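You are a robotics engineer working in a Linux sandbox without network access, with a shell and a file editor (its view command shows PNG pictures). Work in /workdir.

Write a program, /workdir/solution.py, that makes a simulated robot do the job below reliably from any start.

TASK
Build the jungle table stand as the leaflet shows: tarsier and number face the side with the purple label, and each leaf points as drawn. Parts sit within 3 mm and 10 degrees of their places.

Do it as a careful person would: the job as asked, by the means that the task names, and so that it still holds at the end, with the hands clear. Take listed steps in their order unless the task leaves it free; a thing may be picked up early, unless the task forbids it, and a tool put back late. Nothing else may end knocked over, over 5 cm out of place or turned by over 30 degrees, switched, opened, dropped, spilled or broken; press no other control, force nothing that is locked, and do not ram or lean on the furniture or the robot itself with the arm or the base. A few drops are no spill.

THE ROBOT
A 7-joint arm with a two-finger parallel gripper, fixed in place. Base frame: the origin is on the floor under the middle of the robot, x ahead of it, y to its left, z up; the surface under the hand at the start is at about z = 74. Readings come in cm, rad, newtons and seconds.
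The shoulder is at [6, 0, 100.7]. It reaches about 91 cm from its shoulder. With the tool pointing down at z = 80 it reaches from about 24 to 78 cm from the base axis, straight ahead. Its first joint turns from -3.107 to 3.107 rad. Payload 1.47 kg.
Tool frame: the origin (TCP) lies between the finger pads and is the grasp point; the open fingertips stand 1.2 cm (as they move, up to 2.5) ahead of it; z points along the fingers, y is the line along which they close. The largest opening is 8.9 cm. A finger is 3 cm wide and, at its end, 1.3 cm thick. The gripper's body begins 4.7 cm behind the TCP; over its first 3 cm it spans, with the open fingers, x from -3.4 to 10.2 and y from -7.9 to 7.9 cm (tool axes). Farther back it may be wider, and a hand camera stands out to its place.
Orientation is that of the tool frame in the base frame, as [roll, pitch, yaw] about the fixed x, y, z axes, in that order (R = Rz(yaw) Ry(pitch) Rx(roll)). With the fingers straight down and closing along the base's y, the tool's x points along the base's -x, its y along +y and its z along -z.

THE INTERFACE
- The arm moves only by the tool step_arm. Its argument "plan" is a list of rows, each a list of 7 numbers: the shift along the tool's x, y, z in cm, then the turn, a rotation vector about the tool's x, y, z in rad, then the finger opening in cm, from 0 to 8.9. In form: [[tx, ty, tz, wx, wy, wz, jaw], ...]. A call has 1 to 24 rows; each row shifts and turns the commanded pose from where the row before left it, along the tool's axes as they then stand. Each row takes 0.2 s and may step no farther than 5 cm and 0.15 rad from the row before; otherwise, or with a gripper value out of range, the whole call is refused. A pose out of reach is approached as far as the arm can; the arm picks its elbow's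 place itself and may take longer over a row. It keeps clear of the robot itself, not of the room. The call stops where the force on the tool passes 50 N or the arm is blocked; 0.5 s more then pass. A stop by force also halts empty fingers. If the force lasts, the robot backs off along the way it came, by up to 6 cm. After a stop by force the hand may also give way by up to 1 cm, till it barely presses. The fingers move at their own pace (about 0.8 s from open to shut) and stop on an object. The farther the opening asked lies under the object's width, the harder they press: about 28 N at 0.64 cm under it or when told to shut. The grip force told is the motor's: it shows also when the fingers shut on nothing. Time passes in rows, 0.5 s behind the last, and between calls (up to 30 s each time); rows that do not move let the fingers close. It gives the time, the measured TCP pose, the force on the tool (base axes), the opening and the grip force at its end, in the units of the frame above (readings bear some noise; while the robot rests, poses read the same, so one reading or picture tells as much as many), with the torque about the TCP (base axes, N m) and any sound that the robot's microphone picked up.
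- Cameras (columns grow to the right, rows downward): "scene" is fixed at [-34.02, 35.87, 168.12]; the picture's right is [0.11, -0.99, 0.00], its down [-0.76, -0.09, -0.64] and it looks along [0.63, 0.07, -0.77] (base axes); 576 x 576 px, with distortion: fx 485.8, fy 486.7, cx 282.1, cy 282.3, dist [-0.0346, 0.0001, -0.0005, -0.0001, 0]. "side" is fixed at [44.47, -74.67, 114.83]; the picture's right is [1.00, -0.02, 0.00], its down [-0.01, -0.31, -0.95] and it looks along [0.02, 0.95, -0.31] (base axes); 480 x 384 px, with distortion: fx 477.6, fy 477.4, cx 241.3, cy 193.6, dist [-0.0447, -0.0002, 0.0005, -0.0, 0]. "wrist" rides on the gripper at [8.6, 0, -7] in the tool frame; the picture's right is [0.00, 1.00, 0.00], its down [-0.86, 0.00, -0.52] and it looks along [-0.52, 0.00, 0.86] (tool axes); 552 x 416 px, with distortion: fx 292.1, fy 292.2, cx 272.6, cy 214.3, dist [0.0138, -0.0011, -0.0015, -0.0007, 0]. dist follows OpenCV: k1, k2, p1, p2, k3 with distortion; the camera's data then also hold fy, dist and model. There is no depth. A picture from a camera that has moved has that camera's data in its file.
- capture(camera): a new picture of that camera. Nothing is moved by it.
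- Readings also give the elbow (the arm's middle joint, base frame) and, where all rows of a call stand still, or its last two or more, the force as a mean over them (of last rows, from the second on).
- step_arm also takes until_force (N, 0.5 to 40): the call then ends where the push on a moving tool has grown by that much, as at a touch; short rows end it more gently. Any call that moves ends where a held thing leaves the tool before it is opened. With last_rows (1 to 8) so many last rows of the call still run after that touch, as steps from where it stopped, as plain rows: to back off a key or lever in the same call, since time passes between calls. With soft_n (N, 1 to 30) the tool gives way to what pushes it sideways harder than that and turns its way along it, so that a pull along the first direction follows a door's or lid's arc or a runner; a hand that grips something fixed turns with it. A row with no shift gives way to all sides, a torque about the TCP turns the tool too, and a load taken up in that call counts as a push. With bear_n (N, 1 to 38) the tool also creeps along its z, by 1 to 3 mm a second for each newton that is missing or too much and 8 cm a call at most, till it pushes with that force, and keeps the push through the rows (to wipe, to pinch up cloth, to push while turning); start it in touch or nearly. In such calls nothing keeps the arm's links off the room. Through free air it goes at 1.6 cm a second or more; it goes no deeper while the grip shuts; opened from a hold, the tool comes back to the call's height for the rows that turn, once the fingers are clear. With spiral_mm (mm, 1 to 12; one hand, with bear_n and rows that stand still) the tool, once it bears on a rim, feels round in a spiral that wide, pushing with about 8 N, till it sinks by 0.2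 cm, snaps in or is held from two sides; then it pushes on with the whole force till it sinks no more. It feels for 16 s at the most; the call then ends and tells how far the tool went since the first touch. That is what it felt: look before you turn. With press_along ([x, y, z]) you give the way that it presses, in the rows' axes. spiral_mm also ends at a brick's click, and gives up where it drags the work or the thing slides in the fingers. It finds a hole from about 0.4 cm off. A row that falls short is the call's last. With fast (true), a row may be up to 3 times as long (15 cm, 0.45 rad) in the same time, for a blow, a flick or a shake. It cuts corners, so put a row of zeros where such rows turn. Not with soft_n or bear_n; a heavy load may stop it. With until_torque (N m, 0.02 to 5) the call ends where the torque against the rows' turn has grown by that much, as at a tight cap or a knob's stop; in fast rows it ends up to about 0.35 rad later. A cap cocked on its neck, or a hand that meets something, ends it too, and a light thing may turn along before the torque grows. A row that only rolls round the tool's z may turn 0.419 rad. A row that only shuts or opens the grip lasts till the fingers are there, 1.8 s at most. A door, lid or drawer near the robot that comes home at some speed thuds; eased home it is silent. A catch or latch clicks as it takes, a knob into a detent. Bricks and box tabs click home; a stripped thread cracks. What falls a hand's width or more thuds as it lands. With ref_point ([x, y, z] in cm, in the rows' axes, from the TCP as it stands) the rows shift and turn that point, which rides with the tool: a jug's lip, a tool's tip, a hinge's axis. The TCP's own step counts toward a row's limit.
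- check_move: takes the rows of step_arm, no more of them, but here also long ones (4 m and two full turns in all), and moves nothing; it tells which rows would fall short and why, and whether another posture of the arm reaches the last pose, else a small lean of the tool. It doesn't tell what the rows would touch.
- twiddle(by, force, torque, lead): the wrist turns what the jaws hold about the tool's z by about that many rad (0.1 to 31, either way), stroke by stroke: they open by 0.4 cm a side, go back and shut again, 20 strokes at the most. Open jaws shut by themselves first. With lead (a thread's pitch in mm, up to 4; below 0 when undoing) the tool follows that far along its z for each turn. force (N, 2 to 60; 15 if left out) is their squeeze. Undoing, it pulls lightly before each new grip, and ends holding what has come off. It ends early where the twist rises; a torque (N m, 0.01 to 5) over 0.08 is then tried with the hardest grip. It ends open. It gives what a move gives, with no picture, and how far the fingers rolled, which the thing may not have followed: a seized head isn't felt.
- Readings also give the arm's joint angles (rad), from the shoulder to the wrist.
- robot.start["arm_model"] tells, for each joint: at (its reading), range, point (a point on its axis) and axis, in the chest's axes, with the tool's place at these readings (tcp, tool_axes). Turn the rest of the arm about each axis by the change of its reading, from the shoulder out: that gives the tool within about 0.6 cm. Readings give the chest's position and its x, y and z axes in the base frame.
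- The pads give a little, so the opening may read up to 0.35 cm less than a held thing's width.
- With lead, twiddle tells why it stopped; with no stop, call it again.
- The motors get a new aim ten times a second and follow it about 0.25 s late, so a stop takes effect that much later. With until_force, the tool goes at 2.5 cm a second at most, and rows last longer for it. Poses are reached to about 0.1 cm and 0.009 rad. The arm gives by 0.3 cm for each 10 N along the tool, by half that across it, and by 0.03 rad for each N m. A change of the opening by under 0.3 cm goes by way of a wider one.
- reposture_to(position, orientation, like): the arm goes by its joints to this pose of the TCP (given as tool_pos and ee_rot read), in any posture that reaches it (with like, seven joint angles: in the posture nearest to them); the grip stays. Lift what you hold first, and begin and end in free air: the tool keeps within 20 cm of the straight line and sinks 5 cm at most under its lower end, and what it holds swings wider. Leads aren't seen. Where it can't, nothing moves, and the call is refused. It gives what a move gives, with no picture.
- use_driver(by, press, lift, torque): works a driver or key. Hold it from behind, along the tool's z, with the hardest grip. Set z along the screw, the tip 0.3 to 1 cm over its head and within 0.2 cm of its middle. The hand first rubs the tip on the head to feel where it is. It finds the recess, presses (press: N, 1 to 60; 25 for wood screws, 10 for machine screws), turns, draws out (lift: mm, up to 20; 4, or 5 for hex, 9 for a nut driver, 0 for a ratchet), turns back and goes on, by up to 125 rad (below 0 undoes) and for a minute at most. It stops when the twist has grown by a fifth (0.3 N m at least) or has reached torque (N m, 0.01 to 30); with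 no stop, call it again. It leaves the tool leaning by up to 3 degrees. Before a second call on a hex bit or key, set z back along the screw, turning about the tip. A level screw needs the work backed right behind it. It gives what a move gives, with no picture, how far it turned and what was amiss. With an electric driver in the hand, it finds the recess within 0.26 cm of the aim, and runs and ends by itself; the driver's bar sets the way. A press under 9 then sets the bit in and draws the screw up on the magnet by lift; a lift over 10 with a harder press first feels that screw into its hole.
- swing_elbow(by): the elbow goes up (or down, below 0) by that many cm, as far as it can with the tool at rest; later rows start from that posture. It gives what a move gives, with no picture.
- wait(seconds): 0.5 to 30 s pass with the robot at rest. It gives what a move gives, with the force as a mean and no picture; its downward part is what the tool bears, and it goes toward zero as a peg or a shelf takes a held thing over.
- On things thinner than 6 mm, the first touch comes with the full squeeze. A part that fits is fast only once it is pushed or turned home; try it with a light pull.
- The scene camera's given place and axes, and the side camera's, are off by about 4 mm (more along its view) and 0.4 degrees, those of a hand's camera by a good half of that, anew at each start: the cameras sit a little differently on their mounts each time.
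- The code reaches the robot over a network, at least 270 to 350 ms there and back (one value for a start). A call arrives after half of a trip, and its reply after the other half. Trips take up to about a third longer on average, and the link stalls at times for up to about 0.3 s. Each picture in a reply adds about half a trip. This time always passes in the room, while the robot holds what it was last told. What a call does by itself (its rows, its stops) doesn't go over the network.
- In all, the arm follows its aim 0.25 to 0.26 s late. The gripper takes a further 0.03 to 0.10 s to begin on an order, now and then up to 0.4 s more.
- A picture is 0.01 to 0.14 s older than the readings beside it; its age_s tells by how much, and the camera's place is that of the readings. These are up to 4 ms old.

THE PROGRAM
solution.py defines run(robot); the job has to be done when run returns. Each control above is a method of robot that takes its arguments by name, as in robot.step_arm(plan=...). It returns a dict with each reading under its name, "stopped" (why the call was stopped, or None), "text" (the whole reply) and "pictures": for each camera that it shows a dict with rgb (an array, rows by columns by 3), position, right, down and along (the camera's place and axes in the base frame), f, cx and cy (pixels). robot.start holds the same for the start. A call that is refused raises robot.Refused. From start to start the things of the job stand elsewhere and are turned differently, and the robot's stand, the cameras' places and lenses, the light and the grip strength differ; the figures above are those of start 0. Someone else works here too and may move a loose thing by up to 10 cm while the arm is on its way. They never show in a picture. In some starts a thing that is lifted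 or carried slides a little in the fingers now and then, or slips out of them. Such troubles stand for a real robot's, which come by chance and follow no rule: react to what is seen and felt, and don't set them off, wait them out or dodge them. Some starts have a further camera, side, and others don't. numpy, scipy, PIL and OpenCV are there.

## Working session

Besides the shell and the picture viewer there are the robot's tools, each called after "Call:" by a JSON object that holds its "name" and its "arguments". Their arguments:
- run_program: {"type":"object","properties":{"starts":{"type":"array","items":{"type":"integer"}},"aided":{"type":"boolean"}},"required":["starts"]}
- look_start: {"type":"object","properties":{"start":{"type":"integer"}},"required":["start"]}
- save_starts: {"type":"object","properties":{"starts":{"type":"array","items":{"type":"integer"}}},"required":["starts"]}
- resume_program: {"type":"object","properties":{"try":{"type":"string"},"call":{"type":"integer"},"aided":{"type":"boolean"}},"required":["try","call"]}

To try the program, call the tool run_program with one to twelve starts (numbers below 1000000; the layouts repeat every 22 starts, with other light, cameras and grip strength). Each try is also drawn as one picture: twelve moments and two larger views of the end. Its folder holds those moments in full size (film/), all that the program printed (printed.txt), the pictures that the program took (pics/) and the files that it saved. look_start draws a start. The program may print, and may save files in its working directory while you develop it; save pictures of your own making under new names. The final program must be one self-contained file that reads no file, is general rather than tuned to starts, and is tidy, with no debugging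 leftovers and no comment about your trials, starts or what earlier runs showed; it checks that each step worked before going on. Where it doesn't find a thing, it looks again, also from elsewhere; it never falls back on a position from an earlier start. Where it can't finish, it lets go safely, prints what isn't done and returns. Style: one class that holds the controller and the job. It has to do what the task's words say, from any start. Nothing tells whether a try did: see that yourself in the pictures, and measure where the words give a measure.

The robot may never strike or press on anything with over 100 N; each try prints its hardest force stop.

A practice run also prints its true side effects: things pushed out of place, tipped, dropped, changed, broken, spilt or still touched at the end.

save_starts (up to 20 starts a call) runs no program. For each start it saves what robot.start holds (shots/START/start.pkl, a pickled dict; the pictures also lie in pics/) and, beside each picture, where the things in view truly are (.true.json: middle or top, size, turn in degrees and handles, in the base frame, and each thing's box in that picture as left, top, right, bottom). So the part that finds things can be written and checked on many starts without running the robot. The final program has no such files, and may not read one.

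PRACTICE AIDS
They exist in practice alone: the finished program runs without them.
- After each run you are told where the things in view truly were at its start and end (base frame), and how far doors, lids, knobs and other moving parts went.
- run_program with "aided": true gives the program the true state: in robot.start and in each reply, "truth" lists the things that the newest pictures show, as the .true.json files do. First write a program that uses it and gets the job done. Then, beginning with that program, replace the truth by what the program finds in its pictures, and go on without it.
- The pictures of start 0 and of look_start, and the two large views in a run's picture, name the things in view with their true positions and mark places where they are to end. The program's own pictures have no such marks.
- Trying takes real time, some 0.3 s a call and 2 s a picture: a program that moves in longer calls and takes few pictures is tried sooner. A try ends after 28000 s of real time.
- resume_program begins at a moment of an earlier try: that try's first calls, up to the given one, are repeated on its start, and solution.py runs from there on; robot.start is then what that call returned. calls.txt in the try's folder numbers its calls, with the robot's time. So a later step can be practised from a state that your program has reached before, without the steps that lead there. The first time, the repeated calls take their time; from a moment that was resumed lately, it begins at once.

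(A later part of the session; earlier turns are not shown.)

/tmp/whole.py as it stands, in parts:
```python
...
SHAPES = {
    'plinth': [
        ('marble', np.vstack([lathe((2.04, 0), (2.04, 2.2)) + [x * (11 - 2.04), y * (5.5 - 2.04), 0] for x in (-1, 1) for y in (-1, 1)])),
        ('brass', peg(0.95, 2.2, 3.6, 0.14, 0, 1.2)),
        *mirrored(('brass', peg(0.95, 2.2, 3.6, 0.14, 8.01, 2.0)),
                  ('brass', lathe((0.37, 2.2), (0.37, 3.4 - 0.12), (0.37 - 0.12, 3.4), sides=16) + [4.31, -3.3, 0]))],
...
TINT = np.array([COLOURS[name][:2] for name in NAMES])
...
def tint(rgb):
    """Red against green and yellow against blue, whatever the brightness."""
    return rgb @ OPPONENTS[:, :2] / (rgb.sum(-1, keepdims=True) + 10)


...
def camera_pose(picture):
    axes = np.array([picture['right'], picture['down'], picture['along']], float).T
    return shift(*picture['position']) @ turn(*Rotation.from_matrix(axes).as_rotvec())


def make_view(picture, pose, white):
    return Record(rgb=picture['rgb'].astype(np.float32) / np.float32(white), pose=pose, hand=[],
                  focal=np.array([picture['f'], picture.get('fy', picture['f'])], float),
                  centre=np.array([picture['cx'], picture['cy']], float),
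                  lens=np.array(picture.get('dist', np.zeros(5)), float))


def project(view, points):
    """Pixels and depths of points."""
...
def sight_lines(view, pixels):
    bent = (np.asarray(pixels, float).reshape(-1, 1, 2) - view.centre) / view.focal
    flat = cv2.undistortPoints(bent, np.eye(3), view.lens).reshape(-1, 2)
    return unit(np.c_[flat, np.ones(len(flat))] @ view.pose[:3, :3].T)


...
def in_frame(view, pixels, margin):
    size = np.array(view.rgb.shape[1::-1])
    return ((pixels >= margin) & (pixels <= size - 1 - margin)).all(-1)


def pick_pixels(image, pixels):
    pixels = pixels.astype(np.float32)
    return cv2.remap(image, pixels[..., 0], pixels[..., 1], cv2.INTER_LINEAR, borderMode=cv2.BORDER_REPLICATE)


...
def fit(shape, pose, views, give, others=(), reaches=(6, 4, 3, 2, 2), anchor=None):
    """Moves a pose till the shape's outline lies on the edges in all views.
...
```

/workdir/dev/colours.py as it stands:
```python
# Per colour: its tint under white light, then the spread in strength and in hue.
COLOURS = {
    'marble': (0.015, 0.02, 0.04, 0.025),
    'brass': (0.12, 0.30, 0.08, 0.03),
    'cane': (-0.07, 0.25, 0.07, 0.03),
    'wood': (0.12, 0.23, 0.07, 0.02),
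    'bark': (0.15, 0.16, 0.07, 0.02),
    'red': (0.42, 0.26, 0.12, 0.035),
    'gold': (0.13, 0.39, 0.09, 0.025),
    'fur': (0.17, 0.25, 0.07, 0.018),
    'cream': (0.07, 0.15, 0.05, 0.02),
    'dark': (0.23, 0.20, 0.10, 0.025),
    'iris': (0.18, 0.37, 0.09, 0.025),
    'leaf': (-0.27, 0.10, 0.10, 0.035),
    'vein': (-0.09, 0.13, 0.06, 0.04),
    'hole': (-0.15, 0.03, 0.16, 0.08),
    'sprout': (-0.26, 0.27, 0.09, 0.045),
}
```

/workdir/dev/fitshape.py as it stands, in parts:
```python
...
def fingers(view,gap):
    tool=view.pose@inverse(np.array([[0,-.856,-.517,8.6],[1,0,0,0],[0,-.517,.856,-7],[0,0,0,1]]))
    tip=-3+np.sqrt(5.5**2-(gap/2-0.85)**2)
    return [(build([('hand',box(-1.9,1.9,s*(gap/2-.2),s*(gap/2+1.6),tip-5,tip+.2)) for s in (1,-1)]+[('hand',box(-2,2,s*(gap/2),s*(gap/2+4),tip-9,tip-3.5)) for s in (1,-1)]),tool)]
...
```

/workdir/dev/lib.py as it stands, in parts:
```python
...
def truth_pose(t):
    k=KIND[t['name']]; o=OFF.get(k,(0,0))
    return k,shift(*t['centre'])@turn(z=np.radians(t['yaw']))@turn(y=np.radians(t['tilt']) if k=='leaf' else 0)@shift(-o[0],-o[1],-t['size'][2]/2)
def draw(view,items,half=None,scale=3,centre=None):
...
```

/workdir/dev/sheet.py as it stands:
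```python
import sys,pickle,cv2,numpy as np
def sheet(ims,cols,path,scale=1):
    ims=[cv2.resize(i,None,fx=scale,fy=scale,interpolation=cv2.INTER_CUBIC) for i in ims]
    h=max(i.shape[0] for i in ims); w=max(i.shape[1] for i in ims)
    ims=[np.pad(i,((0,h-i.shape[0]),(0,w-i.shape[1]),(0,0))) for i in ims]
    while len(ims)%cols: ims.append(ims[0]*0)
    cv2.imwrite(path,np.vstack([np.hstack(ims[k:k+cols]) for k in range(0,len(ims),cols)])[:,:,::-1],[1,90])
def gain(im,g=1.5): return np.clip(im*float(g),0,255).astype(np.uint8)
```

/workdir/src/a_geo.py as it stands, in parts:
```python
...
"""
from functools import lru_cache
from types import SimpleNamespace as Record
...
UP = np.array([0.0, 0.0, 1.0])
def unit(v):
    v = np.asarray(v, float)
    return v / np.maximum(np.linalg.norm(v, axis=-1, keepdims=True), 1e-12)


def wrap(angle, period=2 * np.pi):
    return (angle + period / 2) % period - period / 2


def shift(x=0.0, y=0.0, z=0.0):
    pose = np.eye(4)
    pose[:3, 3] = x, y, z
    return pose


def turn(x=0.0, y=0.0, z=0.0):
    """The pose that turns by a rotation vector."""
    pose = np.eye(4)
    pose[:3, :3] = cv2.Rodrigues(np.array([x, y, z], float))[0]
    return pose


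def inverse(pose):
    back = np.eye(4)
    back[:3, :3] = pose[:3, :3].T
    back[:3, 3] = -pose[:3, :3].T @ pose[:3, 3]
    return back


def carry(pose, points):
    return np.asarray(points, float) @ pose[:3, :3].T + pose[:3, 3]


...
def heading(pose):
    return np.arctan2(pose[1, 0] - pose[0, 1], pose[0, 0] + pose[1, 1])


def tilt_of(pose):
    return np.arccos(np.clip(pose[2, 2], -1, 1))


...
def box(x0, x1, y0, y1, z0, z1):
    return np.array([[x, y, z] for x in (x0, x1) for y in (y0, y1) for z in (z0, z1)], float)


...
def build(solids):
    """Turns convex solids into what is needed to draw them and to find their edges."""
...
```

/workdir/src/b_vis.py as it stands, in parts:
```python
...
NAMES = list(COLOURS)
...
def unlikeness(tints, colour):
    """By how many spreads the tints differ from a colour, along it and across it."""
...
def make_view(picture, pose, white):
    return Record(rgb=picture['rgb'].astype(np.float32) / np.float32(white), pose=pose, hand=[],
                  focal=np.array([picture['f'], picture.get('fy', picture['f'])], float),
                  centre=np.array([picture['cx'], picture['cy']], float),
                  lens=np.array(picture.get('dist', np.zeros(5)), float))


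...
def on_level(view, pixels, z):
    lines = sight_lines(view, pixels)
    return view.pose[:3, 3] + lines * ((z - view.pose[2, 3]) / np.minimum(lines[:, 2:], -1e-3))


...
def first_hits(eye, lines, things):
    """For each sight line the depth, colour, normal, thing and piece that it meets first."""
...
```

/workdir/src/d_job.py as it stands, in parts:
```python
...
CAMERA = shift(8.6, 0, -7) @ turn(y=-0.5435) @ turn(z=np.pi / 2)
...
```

```bash
cd /workdir; cat > src/c_find.py <<'E'
# ---------------------------------------------------------------- finding things

TABLE = 74.0
LEAFLET = 42.0, 30.0


def white_of(pictures):
    """The colour of the light, from the grey table."""
    rgb = np.vstack([picture['rgb'][::4, ::4].reshape(-1, 3) for picture in pictures]).astype(np.float32)
    rgb = rgb[(rgb.sum(1) > 200) & (rgb.max(1) < 245)]
    tints, centre = tint(rgb), np.array([0.02, 0.06])
    for width in (0.06, 0.04, 0.025, 0.015):
        near = np.linalg.norm(tints - centre, axis=1) < width
        centre = np.median(tints[near], 0)
    return np.median(rgb[near] / rgb[near].mean(1, keepdims=True), 0)


def find_leaflet(views):
    """The pose of the leaning leaflet (x along its foot, z up its face) and its width, from its print."""
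    sift = cv2.SIFT_create(contrastThreshold=0.03)
    marks = []
    for view in views:
        grey = view.rgb.mean(2)
        keys, codes = sift.detectAndCompute((grey * 230 / np.percentile(grey, 99)).clip(0, 255).astype(np.uint8), None)
        if len(keys) > 10:
            marks.append((view.pose[:3, 3], sight_lines(view, [key.pt for key in keys]), codes))
    points = [np.zeros((0, 3))]
    for (eye, lines, codes), (eye2, lines2, codes2) in combinations(marks, 2):
        if 8 < np.linalg.norm(eye2 - eye) < 45:
            pairs = [(a.queryIdx, a.trainIdx) for a, b in cv2.BFMatcher().knnMatch(codes, codes2, k=2)
                     if a.distance < 0.85 * b.distance]
            first, second = np.array(pairs, int).reshape(-1, 2).T
            across = np.cross(lines[first], lines2[second])
            depth = (np.cross(eye2 - eye, lines2[second]) * across).sum(1) / ((across ** 2).sum(1) + 1e-9)
            meet = (np.abs(unit(across) @ (eye2 - eye)) < 0.5) & (depth > 10)
            points.append((eye + lines[first] * depth[:, None])[meet])
    points = np.vstack(points)
    points = points[(points[:, 2] > TABLE + 1.5) & (points[:, 2] < TABLE + 30)]
    if len(points) < 20:
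        return None
    best = np.zeros(len(points), bool)
    for trio in points[np.random.default_rng(0).integers(len(points), size=(1500, 3))]:
        normal = unit(np.cross(trio[1] - trio[0], trio[2] - trio[0]))
        if 0.25 < abs(normal[2]) < 0.65:
            best = max(best, np.abs((points - trio[0]) @ normal) < 0.4, key=np.sum)
    if best.sum() < 15:
        return None
    middle = points[best].mean(0)
    normal = np.linalg.svd(points[best] - middle, full_matrices=False)[2][2]
    back = -normal * np.sign(normal[2])
    along = unit(np.cross(back, UP))
    pose = np.eye(4)
    pose[:3] = np.c_[along, back, np.cross(along, back), middle]
    spots = np.sort((points[best] - middle) @ along)
    spots = max((spots[(spots >= first) & (spots < first + LEAFLET[0])] for first in spots), key=len)
    pose = pose @ shift((spots[0] + spots[-1]) / 2, 0, (TABLE - middle[2]) / pose[2, 2])
    return Record(pose=pose, width=2 * LEAFLET[0] - (spots[-1] - spots[0]), count=best.sum())
E
sed -i 's/^from functools import lru_cache/from functools import lru_cache\nfrom itertools import combinations, permutations, product/' src/a_geo.py; sed -i '/^TABLE = 74.0/d' src/d_job.py
cat > dev/data.py <<'E'
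from lib import *
RUNS={s:f'/workdir/runs/016_start{s}' for s in range(12)}; RUNS[21]='/workdir/runs/013_start21'
def load(s):
    L=pickle.load(open(RUNS[s]+'/log.pkl','rb')); w=white_of([l['pic'] for l in L])
    return [make_view(l['pic'],camera_pose(l['pic']),w) for l in L],L[-1]['truth'],w
E
cat > dev/t7.py <<'E'
from data import *
ims=[]
for s in RUNS:
    V,T,w=load(s); t=time.time(); lf=find_leaflet(V)
    print(s,w.round(2),len(T),lf.count,round(lf.width,1),lf.pose[:3,3].round(1),np.degrees([np.arctan2(*lf.pose[1::-1,1]),tilt_of(lf.pose)]).round(),round(time.time()-t,1))
    g=np.stack(np.meshgrid(np.arange(110,-20,-.4),np.arange(100,-80,-.4),[74.],indexing='ij'),-1)[:,:,0]
    acc=np.zeros(g.shape); best=np.full(g.shape[:2],1e9)
    for v in V:
        px,d=project(v,g); c=np.linalg.norm(px-[276,170],axis=2)+1e4*(~in_frame(v,px,1))+1e3*((px[...,1]>260)&(abs(px[...,0]-276)>90))
        m=(c<best)&(c<1e4); acc[m]=pick_pixels(v.rgb,px)[m]; best[m]=c[m]
    im=gain(acc,1.3)
    q=carry(lf.pose,[[-lf.width/2,0,0],[lf.width/2,0,0]]); u=[(int((100-p[1])/.4),int((110-p[0])/.4)) for p in q]; cv2.line(im,*u,(255,0,0),1)
    if s!=7: ims.append(im)
sheet(ims,4,'../v/a.jpg')
E
cd dev; python3 t7.py
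```

```text
0 [1.11 1.02 0.87] 16 36 61.3 [33.6 81.8 74. ] [40. 31.] 0.9
1 [1.11 1.02 0.87] 16 29 56.4 [70.6 18.2 74. ] [ 9. 31.] 1.0
2 [1.1  1.02 0.87] 16 27 48.8 [70.9 16.3 74. ] [ 9. 30.] 1.0
3 [1.12 1.03 0.85] 16 26 48.1 [68.5 30.8 74. ] [ 1. 30.] 0.9
4 [1.09 1.02 0.89] 16 24 49.6 [67.2 17.3 74. ] [ 9. 30.] 0.9
5 [1.11 1.03 0.85] 16 40 46.7 [38.4 69.  74. ] [52. 31.] 0.9
6 [1.11 1.03 0.86] 16 43 45.3 [34.2 68.1 74. ] [52. 30.] 0.9
7 [1.1  1.03 0.87] 16 19 58.0 [69.8 18.8 74. ] [-1. 29.] 1.0
8 [1.09 1.03 0.88] 16 42 56.6 [30.3 79.2 74. ] [44. 31.] 0.9
9 [1.12 1.03 0.85] 16 24 60.7 [35.2 80.8 74. ] [43. 30.] 0.9
10 [1.08 1.04 0.88] 16 25 48.2 [69.  34.1 74. ] [ 7. 30.] 1.0
11 [1.05 1.04 0.92] 16 54 44.8 [73.9 38.8 74. ] [15. 30.] 0.9
21 [1.1  1.04 0.86] 16 23 64.0 [ 75.7 -15.7  74. ] [89. 37.] 1.1
```

View /workdir/v/a.jpg

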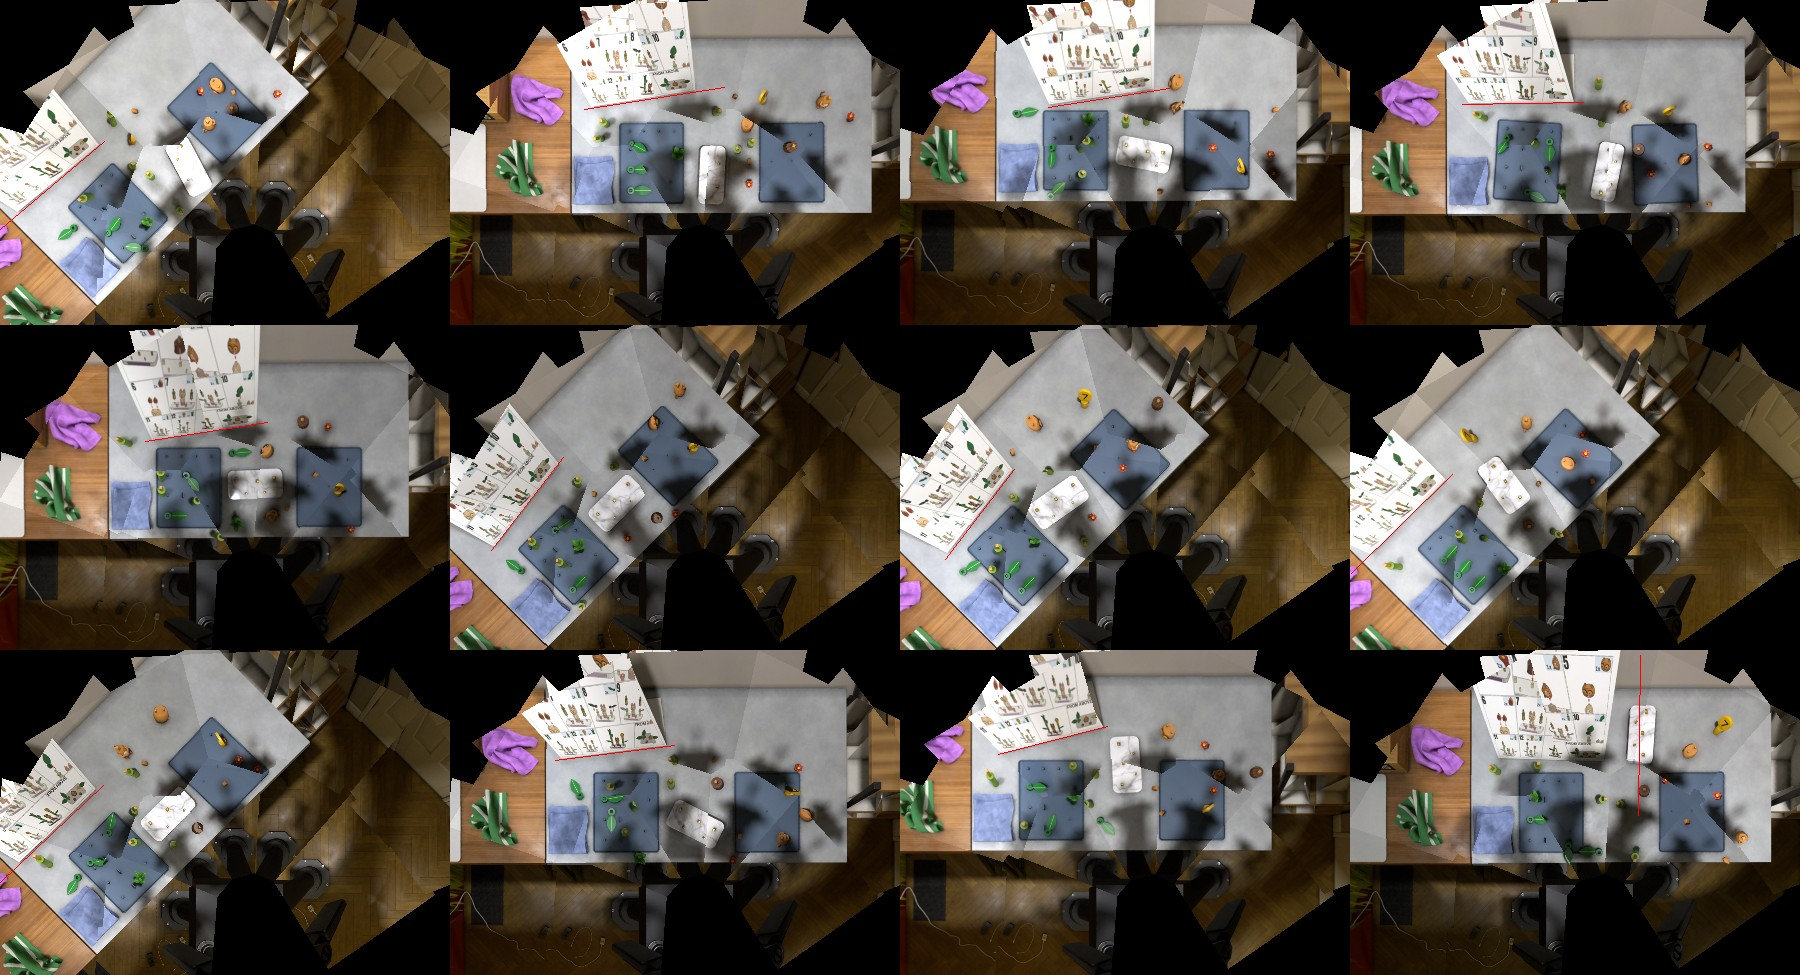

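```bash
cd /workdir
cat >> src/c_find.py <<'E'


FAMILIES = {('leaf', 'cane', 'sprout'): ('cane', 'leaf', 'crown'), ('red',): ('flower',), ('gold',): ('sign',),
            ('fur', 'bark'): ('stump', 'body', 'head', 'ear')}
BRIGHT = [NAMES.index(name) for family in FAMILIES for name in family]


def likeness(view):
    """For each colour, a picture of how well each pixel has it. The last is for plain background."""
    if view.likeness is None:
        tints = tint(cv2.GaussianBlur(view.rgb, (0, 0), 0.6))
        maps = [1 / (1 + (unlikeness(tints, colour) / 2.4) ** 4) for colour in range(len(NAMES))]
        view.likeness = np.float32([*maps, 1 - np.max([maps[colour] for colour in BRIGHT], 0)])
    return view.likeness


def stencil(shape, pose, view, others=(), step=1):
    """The colour that a shape should show at each pixel round it, and the rim of background there."""
    corners = project(view, carry(pose, shape.corners))[0]
    low, high = corners.min(0).astype(int) - 4 * step, corners.max(0).astype(int) + 5 * step
    pixels = np.stack(np.meshgrid(np.arange(low[0], high[0], step), np.arange(low[1], high[1], step)), -1)
    hit = first_hits(view.pose[:3, 3], sight_lines(view, pixels), [(shape, pose), *others])
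    own = (hit.thing == 0).reshape(pixels.shape[:2])
    grown = [cv2.dilate(np.uint8(own), np.ones((size, size), np.uint8)) > 0 for size in (3, 7)]
    labels = np.where(own, hit.colour.reshape(own.shape), -1)
    labels[grown[1] & ~grown[0] & (hit.thing < 0).reshape(own.shape)] = len(NAMES)
    return pixels, labels


def in_sight(shape, pose, view):
    pixel, depth = project(view, carry(pose, shape.middle))
    return 6 < depth < 70 and in_frame(view, pixel, 0)


def agreement(shape, pose, views, others=()):
    """How well the views show the shape's colours at a pose, with background round it: 0 to 1."""
    sums = np.full((2, 2), [0, 1e-6])
    for view in views:
        if in_sight(shape, pose, view):
            depth = project(view, carry(pose, shape.middle))[1]
            step = int(shape.radius * view.focal[0] / depth / 16) + 1
            pixels, labels = stencil(shape, pose, view, [*others, *view.hand], step)
            shown = (labels >= 0) & in_frame(view, pixels, 0)
            (x, y), labels = pixels[shown].T, labels[shown]
            values = likeness(view)[labels, y, x]
            for row, which in enumerate((labels < len(NAMES), labels == len(NAMES))):
                sums[row] += step ** 2 * np.array([values[which].sum(), which.sum()])
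    inside, rim = sums[:, 0] / sums[:, 1]
    return inside * (0.4 + 0.6 * rim)


def blobs(view, colours, least, most):
    """The middle and the size of each patch of these colours."""
    mask = np.uint8(likeness(view)[[NAMES.index(colour) for colour in colours]].max(0) > 0.5)
    mask = cv2.morphologyEx(mask, cv2.MORPH_OPEN, np.ones((2, 2), np.uint8))
    _, _, boxes, middles = cv2.connectedComponentsWithStats(cv2.morphologyEx(mask, cv2.MORPH_CLOSE, np.ones((3, 3), np.uint8)))
    points = on_level(view, middles, TABLE + 2)
    scale = np.linalg.norm(points - view.pose[:3, 3], axis=1) / view.focal[0]
    areas = boxes[:, 4] * scale ** 2
    return [Record(pixel=middles[k], point=points[k], span=boxes[k, 2:4].max(), area=areas[k])
            for k in range(1, len(boxes)) if least < areas[k] < most and scale[k] < 0.22]


def try_poses(shape, rests, view, blob):
    """The best places in a patch of colour for a shape, resting in any of the given ways."""
    step = int(shape.radius * view.focal[0] / np.linalg.norm(blob.point - view.pose[:3, 3]) / 14) + 1
    slack = int(blob.span * 0.45 / step) + 2
    found = []
    for rest in rests:
        middle = carry(rest, shape.middle)
        level = TABLE + 0.25 + middle[2]
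        pose = shift(*on_level(view, blob.pixel, level)[0] - middle) @ rest
        pixels, labels = stencil(shape, pose, view, step=step)
        x, y = (pixels[0, 0, k] + step * np.arange(-slack, labels.shape[1 - k] + slack) for k in (0, 1))
        window = np.ix_(y.clip(0, view.rgb.shape[0] - 1), x.clip(0, view.rgb.shape[1] - 1))
        shown = np.float32(in_frame(view, np.stack(np.meshgrid(x, y), -1), 0))
        sums = {label: cv2.matchTemplate(likeness(view)[label][window] * shown, np.float32(labels == label), cv2.TM_CCORR)
                for label in np.unique(labels[labels >= 0])}
        rim = sums.pop(len(NAMES)) / (labels == len(NAMES)).sum()
        score = sum(sums.values()) / ((labels >= 0) & (labels < len(NAMES))).sum() * (0.4 + 0.6 * rim)
        best = np.array(np.unravel_index(score.argmax(), score.shape)[::-1])
        place = on_level(view, blob.pixel + (best - slack) * step, level)[0]
        found.append(Record(score=score.max(), pose=shift(*place - middle) @ rest))
    return sorted(found, key=lambda guess: -guess.score)
E
python3 - <<'E'
p='/workdir/src/b_vis.py'; s=open(p).read()
s=s.replace("pose=pose, hand=[],","pose=pose, hand=[], likeness=None,")
open(p,'w').write(s)
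E
cat > dev/t8.py <<'E'
from data import *
ims=[]
for s,vi in ((0,2),(5,3),(4,2),(11,8)):
    V,T,w=load(s); v=V[vi]; L=likeness(v)
    im=np.zeros_like(v.rgb)
    for fam,c in zip(FAMILIES,([0,255,0],[255,0,0],[255,255,0],[0,120,255])):
        im=np.maximum(im,L[[NAMES.index(n) for n in fam]].max(0)[...,None]*c)
    ims+= [gain(v.rgb,1.3),gain(im,1)]
sheet(ims,4,'../v/a.jpg',.85)
E
cd dev; python3 t8.py
```

```text
(no output)
```

View /workdir/v/a.jpg

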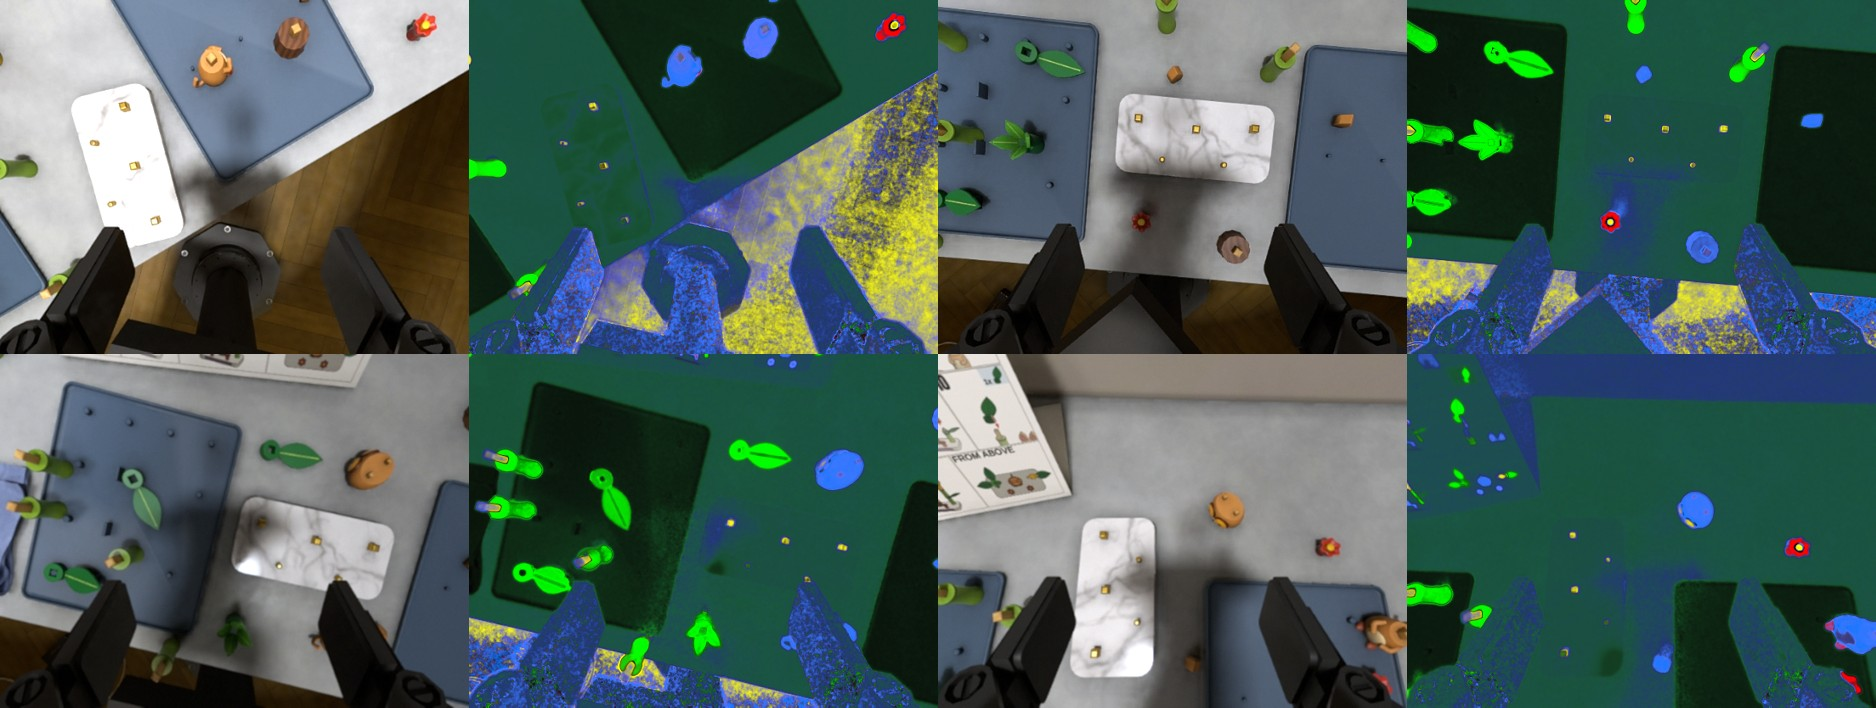

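```bash
cd /workdir; python3 - <<'E'
p='/workdir/src/c_find.py'; s=open(p).read()
s=s.replace("""        maps = [1 / (1 + (unlikeness(tints, colour) / 2.4) ** 4) for colour in range(len(NAMES))]
""","""        strength = np.linalg.norm(tints, axis=2)
        maps = [(strength / np.linalg.norm(TINT[colour]) * 5 - 1.4).clip(name == 'marble', 1)
                / (1 + (unlikeness(tints, colour) / 2.6) ** 4) for colour, name in enumerate(NAMES)]
""")
s=s.replace('''def blobs(view, colours, least, most):
    """The middle and the size of each patch of these colours."""
    mask = np.uint8(likeness(view)[[NAMES.index(colour) for colour in colours]].max(0) > 0.5)
''','''def blobs(view, colours, table, least, most):
    """The middle and the size of each patch of these colours over the table."""
    mask = np.uint8(likeness(view)[[NAMES.index(colour) for colour in colours]].max(0) > 0.5)
    y, x = (index[::1] for index in np.nonzero(mask))
    if len(x):
        lines = sight_lines(view, np.c_[x, y])
        hidden = first_hits(view.pose[:3, 3], lines, view.hand).thing >= 0
        mask[y, x] = cell_value(table.top, on_level(view, np.c_[x, y], TABLE)) & ~hidden
''').replace("y, x = (index[::1] for index in np.nonzero(mask))","y, x = np.nonzero(mask)")
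s=s.replace('''FAMILIES = {''','''def cell_value(grid, points):
    """What a map of the table holds at points."""
    x, y = np.moveaxis(np.round(points[..., :2] - CELLS[0, 0, :2]).astype(int), -1, 0)
    return grid[x.clip(0, grid.shape[0] - 1), y.clip(0, grid.shape[1] - 1)]


def map_table(views):
    """Two maps: where the table top is, and where it is bare."""
    seen, grey, blue = np.zeros((3, *CELLS.shape[:2]))
    for view in views:
        pixels, depth = project(view, CELLS)
        eye = view.pose[:3, 3]
        free = first_hits(eye, unit(CELLS - eye).reshape(-1, 3), view.hand).thing.reshape(seen.shape) < 0
        shown = free & in_frame(view, pixels, 2) & (depth > 5)
        rgb = pick_pixels(cv2.GaussianBlur(view.rgb, (0, 0), 1.5), pixels)
        tints, lit = tint(rgb), rgb.mean(2) > 35
        seen += shown
        grey += shown * np.where(lit, np.linalg.norm(tints - [0.005, 0.015], axis=2) < 0.045, 0.3)
        blue += shown & lit & (tints[..., 1] < -0.04) & (np.abs(tints[..., 0] + 0.04) < 0.05)
    flat = cv2.morphologyEx(np.uint8(grey + blue > 0.55 * seen), cv2.MORPH_OPEN, np.ones((5, 5), np.uint8))
    _, labels, boxes, _ = cv2.connectedComponentsWithStats(flat)
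    top = np.zeros_like(flat)
    cv2.fillConvexPoly(top, cv2.convexHull(cv2.findNonZero(np.uint8(labels == 1 + boxes[1:, 4].argmax()))), 1)
    return Record(top=top > 0, bare=(top > 0) & (grey > 0.55 * seen) & (blue < 0.3 * seen))


FAMILIES = {''',1)
s=s.replace("LEAFLET = 42.0, 30.0\n","LEAFLET = 42.0, 30.0\nCELLS = np.stack(np.meshgrid(np.arange(-30.0, 110), np.arange(-100.0, 110), TABLE, indexing='ij'), -1)[:, :, 0]\n")
s+='''

def find_plinth(views, table):
    """The plinth's pose, from the pattern of its five brass pegs."""
    shape = shape_of('plinth')
    pegs = np.array([piece.middle for piece in shape.pieces[1:]])
    guesses = []
    for view in views:
        spots = [blob.pixel for blob in blobs(view, ('brass', 'gold'), table, 0.1, 3.5)]
        spots = on_level(view, spots, TABLE + 3.1)[:, :2] @ [1, 1j] if spots else np.zeros(0)
        flat = pegs[:, :2] @ [1, 1j]
        for (a, b), (i, j) in product(permutations(spots, 2), combinations(range(5), 2)):
            if abs(abs(b - a) - abs(flat[j] - flat[i])) < 0.5 and abs(b - a) > 7:
                spin = np.exp(1j * np.angle((b - a) / (flat[j] - flat[i])))
                origin = (a + b - spin * (flat[i] + flat[j])) / 2
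                gaps = np.abs((origin + spin * flat)[:, None] - spots).min(1)
                guesses.append((np.exp(-(gaps / 0.7) ** 2).sum(),
                                shift(origin.real, origin.imag, TABLE) @ turn(z=np.angle(spin))))
    tried = []
    for votes, pose in sorted(guesses, key=lambda guess: -guess[0]):
        if votes > 2.3 and len(tried) < 5 and all(np.abs(pose - other.start).max() > 0.8 for other in tried):
            near = [view for view in views if in_sight(shape, pose, view)]
            result = fit(shape, pose, near, [0.5, 0.5, 0.3, 0.005, 0.005, 0.05])
            tried.append(Record(start=pose, pose=result.pose, match=result.match,
                                score=result.match * agreement(shape_of('pegs'), result.pose, near)))
    return max(tried, key=lambda guess: guess.score, default=None)


def refine(kind, pose, views, others=()):
    """Fits a part to the views, and scores it by its colours and its edges."""
    shape = shape_of(kind)
    near = [view for view in views if in_sight(shape, pose, view)]
    lean = 0.15 if kind == 'leaf' or tilt_of(pose) > 0.1 else 0.03
    result = fit(shape, pose, near, [0.7, 0.7, 0.3, lean, lean, 0.25], others, reaches=(5, 3, 2, 2))
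    return Record(kind=kind, pose=result.pose, match=result.match,
                  score=agreement(shape, result.pose, near, others) * min(1, 0.4 + result.match))


def middle_of(thing):
    return carry(thing.pose, shape_of(thing.kind).middle)


def find_parts(views, table, kinds, lying=False, known=()):
    """All that may be parts of these kinds, best first, and no two in one place."""
    guesses = []
    for view, (colours, family) in product(views, FAMILIES.items()):
        for blob in blobs(view, colours, table, 0.9, 70) if set(family) & set(kinds) else []:
            if all(np.linalg.norm(project(view, middle_of(thing))[0] - blob.pixel) > 6 for thing in known):
                for kind in set(family) & set(kinds):
                    if SIZES[kind][0] < blob.area:
                        best = try_poses(shape_of(kind), rests_of(kind, lying), view, blob)
                        guesses += [Record(kind=kind, **vars(guess)) for guess in best[:2] if guess.score > 0.35]
    tried = []
    for guess in sorted(guesses, key=lambda guess: -guess.score):
        same = [other for other in tried if other.kind == guess.kind
                and np.linalg.norm(middle_of(other) - middle_of(guess)) < 2]
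        if len(same) < 3 and all(np.abs(other.start - guess.pose)[:3, :3].max() > 0.6 for other in same):
            tried.append(refine(guess.kind, guess.pose, views))
            tried[-1].start = guess.pose
    found = []
    for guess in sorted(tried, key=lambda guess: -guess.score):
        if all(np.linalg.norm((middle_of(other) - middle_of(guess))[:2]) > 2.8 for other in [*known, *found]):
            found.append(guess)
    return found
'''
open(p,'w').write(s)
p='/workdir/src/a_geo.py'; s=open(p).read()
s+='''

@lru_cache(None)
def shape_of(kind):
    return build(SHAPES['plinth'][1:] if kind == 'pegs' else SHAPES[kind])


# How many quarter turns lead to a pose that looks the same.
FOLD = {'cane': 4, 'stump': 4, 'crown': 4, 'flower': 6, 'sign': 2, 'ear': 1, 'head': 1, 'body': 1, 'leaf': 1}
SIZES = {'cane': (3,), 'stump': (7,), 'crown': (5,), 'flower': (2,), 'sign': (3,), 'ear': (0.9,), 'head': (9,), 'body': (7,), 'leaf': (6,)}


@lru_cache(None)
def rests_of(kind, lying):
    """The poses in which a part may stand, or lie, on a level surface."""
    corners = shape_of(kind).corners
    leans = [np.eye(4), turn(y=0.36)] if kind == 'leaf' else [np.eye(4)]
    rests = []
    for lean in leans:
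        period = 2 * np.pi / FOLD[kind]
        count = {'leaf': 16, 'flower': 2, 'cane': 2, 'stump': 2}.get(kind, round(period / 0.52))
        rests += [shift(z=-carry(lean, corners)[:, 2].min()) @ turn(z=k * period / count) @ lean for k in range(count)]
    return rests


def fingertip(gap):
    """How far the fingers reach beyond the tool's origin."""
    return np.sqrt(5.5 ** 2 - (gap / 2 - 0.85) ** 2) - 3


def hand_boxes(gap):
    """The hand as boxes in the tool frame, each by its two far corners. The first six are the fingers."""
    tip, y = fingertip(gap), gap / 2
    finger = np.array([[[-1.6, y, tip - 2.5], [1.6, y + 1.4, tip]],
                       [[-1.6, y, tip - 4.6], [1.6, y + 2.2, tip - 2.5]],
                       [[-1.9, y - 0.3, -10], [1.9, y + 3.5, tip - 4.6]]])
    return np.vstack([finger, np.sort(finger * [1, -1, 1], axis=1),
                      [[[-3.5, -3.9, -15], [3.5, 3.9, -4.7]], [[6.3, -2.7, -11.5], [11.5, 2.7, -5.2]],
                       [[3.0, -2.0, -15], [9.0, 2.0, -9]], [[-4.8, -4.8, -30], [4.8, 4.8, -13]]]])


@lru_cache(None)
def finger_shape(gap):
    return build([('hand', box(*corners.T.ravel())) for corners in hand_boxes(gap)[:6]])
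'''
open(p,'w').write(s)
E
cat > dev/data.py <<'E'
from lib import *
RUNS={s:f'/workdir/runs/016_start{s}' for s in range(12)}; RUNS[21]='/workdir/runs/013_start21'
def load(s):
    L=pickle.load(open(RUNS[s]+'/log.pkl','rb')); w=white_of([l['pic'] for l in L])
    V=[make_view(l['pic'],camera_pose(l['pic']),w) for l in L]
    for v in V: v.hand=[(finger_shape(8.9),v.pose@inverse(CAMERA))]
    return V,L[-1]['truth'],w
E
cat > dev/t9.py <<'E'
from data import *
ims=[]
for s in RUNS:
    V,T,w=load(s); t=time.time(); tb=map_table(V); t1=time.time()-t
    ims.append(np.uint8(np.dstack([tb.top*120+tb.bare*120]*3))[::-1,::-1])
    p=find_plinth(V,tb); tp=[truth_pose(t)[1] for t in T if 'plinth' in t['name']][0]
    print(s,round(t1,1),round(time.time()-t,1),p and ((p.pose-tp)[:3,3].round(2),round(wrap(heading(p.pose)-heading(tp)),3),round(p.match,2),round(p.score,2)))
v=V[2]; im=gain(v.rgb,3); g=np.stack(np.meshgrid(np.arange(552),np.arange(416)),-1)
m=np.uint8(first_hits(v.pose[:3,3],sight_lines(v,g),v.hand).thing>=0).reshape(416,552); im[cv2.morphologyEx(m,cv2.MORPH_GRADIENT,np.ones((2,2)))>0]=(0,255,255)
sheet(ims+[cv2.resize(im[200:,:276],(210,140)),cv2.resize(im[200:,276:],(210,140))],5,'../v/a.jpg',1.5)
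E
cd dev; python3 t9.py
```

```text
0 0.2 3.7 (array([-0.18,  0.3 , -0.04]), np.float64(0.001), np.float64(0.42), np.float64(0.25))
1 0.2 3.3 (array([-0.04,  0.04,  0.07]), np.float64(0.008), np.float64(0.46), np.float64(0.33))
2 0.2 3.2 (array([-0.03,  0.17,  0.52]), np.float64(0.006), np.float64(0.32), np.float64(0.19))
3 0.2 3.2 (array([-0.16,  0.35,  0.26]), np.float64(-0.005), np.float64(0.45), np.float64(0.29))
4 0.2 3.0 (array([ 0.14,  0.14, -0.32]), np.float64(-0.0), np.float64(0.33), np.float64(0.21))
5 0.2 3.3 (array([ 0.11, -0.14, -0.43]), np.float64(-0.003), np.float64(0.46), np.float64(0.34))
6 0.2 3.4 (array([-0.  ,  0.3 ,  0.14]), np.float64(0.005), np.float64(0.42), np.float64(0.3))
7 0.2 3.2 (array([-0.11,  0.08, -0.21]), np.float64(0.001), np.float64(0.44), np.float64(0.39))
8 0.2 3.5 (array([ 0.31,  0.02, -0.51]), np.float64(-0.009), np.float64(0.48), np.float64(0.3))
9 0.2 3.6 (array([ 0.25,  0.13, -0.16]), np.float64(-0.009), np.float64(0.47), np.float64(0.35))
10 0.2 3.1 (array([ 0.13,  0.06, -0.16]), np.float64(0.004), np.float64(0.43), np.float64(0.32))
11 0.2 3.3 (array([ 0.13,  0.11, -0.35]), np.float64(0.006), np.float64(0.41), np.float64(0.27))
21 0.2 3.2 (array([ 0.24,  0.15, -0.19]), np.float64(0.003), np.float64(0.47), np.float64(0.35))
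```

View /workdir/v/a.jpg

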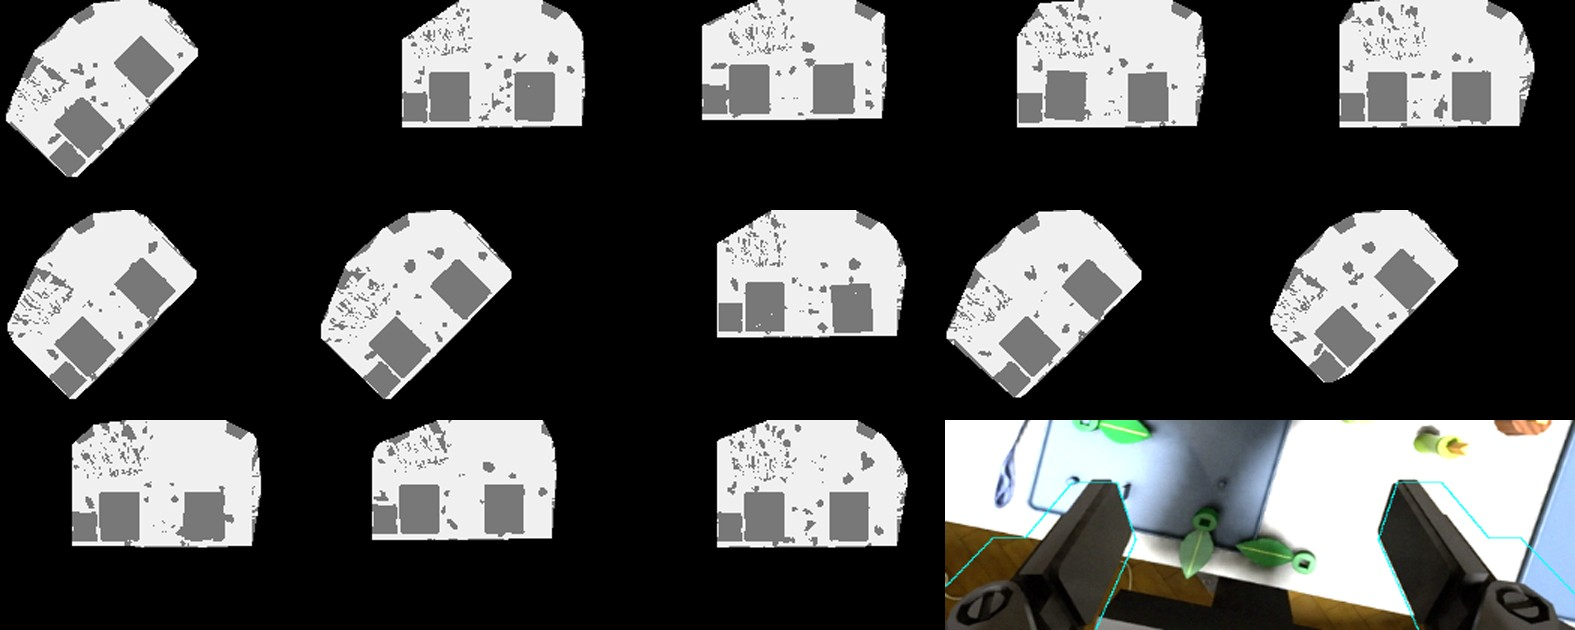

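```bash
cd /workdir/dev; cat > t10.py <<'E'
from data import *
COUNT=dict(cane=5,leaf=3,crown=1,sign=1,stump=1,body=1,head=1,ear=2,flower=2)
for s in (eval(sys.argv[1]) if len(sys.argv)>1 else RUNS):
    V,T,w=load(s); tb=map_table(V); t=time.time()
    F=find_parts(V,tb,list(COUNT)); out=[]; used=set(); lo=1
    for tr in T:
        k,p=truth_pose(tr)
        if k=='plinth': continue
        d=[np.linalg.norm(middle_of(f)[:2]-tr['centre'][:2]) for f in F]; i=int(np.argmin(d)); f=F[i]
        if d[i]>2.5: out.append(f'MISS {k} {tr["centre"]}'); continue
        used.add(i); dy=np.degrees(wrap(heading(f.pose)-heading(p),2*np.pi/FOLD[k]))
        if f.kind!=k: out.append(f'WRONG {k}->{f.kind} {f.score:.2f}')
        elif abs(dy)>8 or (d[i]>.6 and k!='leaf') or f.score<.5: out.append(f'{k} d{d[i]:.1f} yaw{dy:.0f} s{f.score:.2f} t{tr["tilt"]:.0f}')
    print(s,f'{time.time()-t:.0f}s','; '.join(out),'| extra:',' '.join(f'{f.kind}{f.score:.2f}@{f.pose[0,3]:.0f},{f.pose[1,3]:.0f}' for i,f in enumerate(F) if i not in used and f.score>.3),flush=True)
E
export OMP_NUM_THREADS=1; (python3 t10.py "[0,1,2,3,4,5,6]" > /tmp/a.txt 2>&1 & python3 t10.py "[7,8,9,10,11,21]" >/tmp/b.txt 2>&1; wait); cat /tmp/a.txt /tmp/b.txt
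```

```text
0 24s  | extra: flower0.69@72,20 flower0.60@72,-10 ear0.41@50,68 ear0.40@41,8 head0.36@24,99 ear0.35@15,95 body0.35@17,92 head0.33@11,86
1 21s cane d0.1 yaw14 s0.81 t0; stump d0.1 yaw10 s0.86 t0 | extra: flower0.72@62,-59 flower0.63@37,-19 ear0.33@38,-69 ear0.30@25,-11
2 25s cane d0.2 yaw-43 s0.59 t0; cane d0.8 yaw4 s0.42 t0; ear d0.2 yaw10 s0.74 t0 | extra: flower0.67@48,-48 flower0.62@51,-24 ear0.49@108,7 ear0.44@47,-61 sign0.33@43,-60
3 28s leaf d0.3 yaw-9 s0.51 t18; ear d0.9 yaw-179 s0.63 t129 | extra: flower0.70@51,-43 flower0.66@41,-20 ear0.48@107,19 ear0.35@45,-60 ear0.32@48,-58
4 27s cane d0.2 yaw-10 s0.51 t0; ear d0.4 yaw-180 s0.91 t0 | extra: flower0.67@28,-40 flower0.61@69,-31 stump0.48@100,6 ear0.37@30,-64
5 23s stump d0.1 yaw-11 s0.76 t0 | extra: flower0.68@25,29 flower0.57@35,10 sign0.31@27,14 ear0.31@39,3
6 19s  | extra: flower0.70@52,11 flower0.67@33,24 stump0.39@10,93 ear0.31@74,-17 head0.30@4,86
7 23s  | extra: flower0.69@72,-19 flower0.65@62,-38 ear0.36@42,-69 ear0.31@32,-69
8 21s cane d0.2 yaw41 s0.79 t0; stump d0.2 yaw-25 s0.89 t0 | extra: flower0.73@66,7 flower0.71@58,6 stump0.36@10,93 head0.32@4,86 ear0.31@84,-8
9 25s stump d0.3 yaw43 s0.85 t0 | extra: flower0.74@66,4 flower0.73@62,-2 ear0.46@52,70 ear0.39@42,7 ear0.30@87,-11
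10 26s  | extra: flower0.73@63,-38 flower0.64@27,-13 ear0.35@45,-61
11 31s leaf d1.2 yaw21 s0.39 t21 | extra: flower0.73@53,-25 flower0.70@71,-22 ear0.32@43,-49 ear0.32@50,-49
21 22s head d0.4 yaw-11 s0.78 t0; ear d0.9 yaw86 s0.68 t90 | extra: flower0.72@51,-47 flower0.71@58,-26 ear0.54@103,-1 ear0.48@93,3
```

```bash
cd /workdir/dev; export OMP_NUM_THREADS=1; python3 -m cProfile -s tottime t10.py "[11]" | head -22 | cut -c1-150
cat > t11.py <<'E'
from data import *
ims=[]
for s,kind,xy in ((2,'cane',None),(11,'leaf',None),(3,'leaf',None)):
    V,T,w=load(s); tb=map_table(V); F=[f for f in find_parts(V,tb,[kind]) if f.score>.35][:(5 if kind=='cane' else 3)]; f=F[-1]
    print(f.score,f.match,f.pose.round(2))
    vs=[v for v in V if in_sight(shape_of(kind),f.pose,v)]; ims+=([draw(v,[(shape_of(kind),f.pose)]) for v in vs]+[np.zeros((300,300,3),np.uint8)]*5)[:5]
sheet(ims,5,'../v/a.jpg',.8)
E
python3 t11.py
```

```text
11 25s leaf d1.2 yaw21 s0.39 t21 | extra: flower0.73@53,-25 flower0.70@71,-22 ear0.32@43,-49 ear0.32@50,-49
         3409148 function calls (3394473 primitive calls) in 25.869 seconds

   Ordered by: internal time

   ncalls  tottime  percall  cumtime  percall filename:lineno(function)
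     4078    3.409    0.001    5.707    0.001 whole.py:332(first_hits)
     9669    3.266    0.000    3.266    0.000 {matchTemplate}
     4863    2.203    0.000    2.369    0.000 whole.py:275(unlikeness)
    86642    1.908    0.000    1.908    0.000 {method 'reduce' of 'numpy.ufunc' objects}
      263    1.124    0.004   12.547    0.048 whole.py:612(try_poses)
     1566    0.753    0.000    3.471    0.002 whole.py:386(find_edges)
     8897    0.732    0.000    0.732    0.000 {undistortPoints}
    30072    0.708    0.000    1.143    0.000 whole.py:340(passing)
    10126    0.705    0.000    2.709    0.000 whole.py:549(likeness)
     7856    0.666    0.000    1.230    0.000 whole.py:296(project)
    11672    0.458    0.000    0.575    0.000 _index_tricks_impl.py:344(__getitem__)
     8897    0.456    0.000    2.349    0.000 whole.py:309(sight_lines)
     6264    0.418    0.000    0.746    0.000 whole.py:397(<genexpr>)
    34411    0.364    0.000    0.981    0.000 _linalg.py:2623(norm)
     3197    0.346    0.000    6.833    0.002 whole.py:560(stencil)
      826    0.317    0.000    2.553    0.003 whole.py:359(outline)
0.42018793014537775 0.3423350747320065 [[ 8.000e-01 -6.000e-01 -0.000e+00  3.941e+01]
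 [ 6.000e-01  8.000e-01  2.000e-02  2.860e+01]
 [-1.000e-02 -1.000e-02  1.000e+00  7.420e+01]
 [ 0.000e+00  0.000e+00  0.000e+00  1.000e+00]]
0.38685887633052995 0.3293618276285535 [[-4.000e-01  9.100e-01 -9.000e-02  4.204e+01]
 [-9.100e-01 -4.100e-01 -7.000e-02  1.996e+01]
 [-1.000e-01  5.000e-02  9.900e-01  7.409e+01]
 [ 0.000e+00  0.000e+00  0.000e+00  1.000e+00]]
0.5089976738732253 0.3614547362401964 [[-6.100e-01  7.900e-01 -0.000e+00  3.397e+01]
 [-7.900e-01 -6.100e-01 -8.000e-02  2.906e+01]
 [-7.000e-02 -5.000e-02  1.000e+00  7.434e+01]
 [ 0.000e+00  0.000e+00  0.000e+00  1.000e+00]]
```

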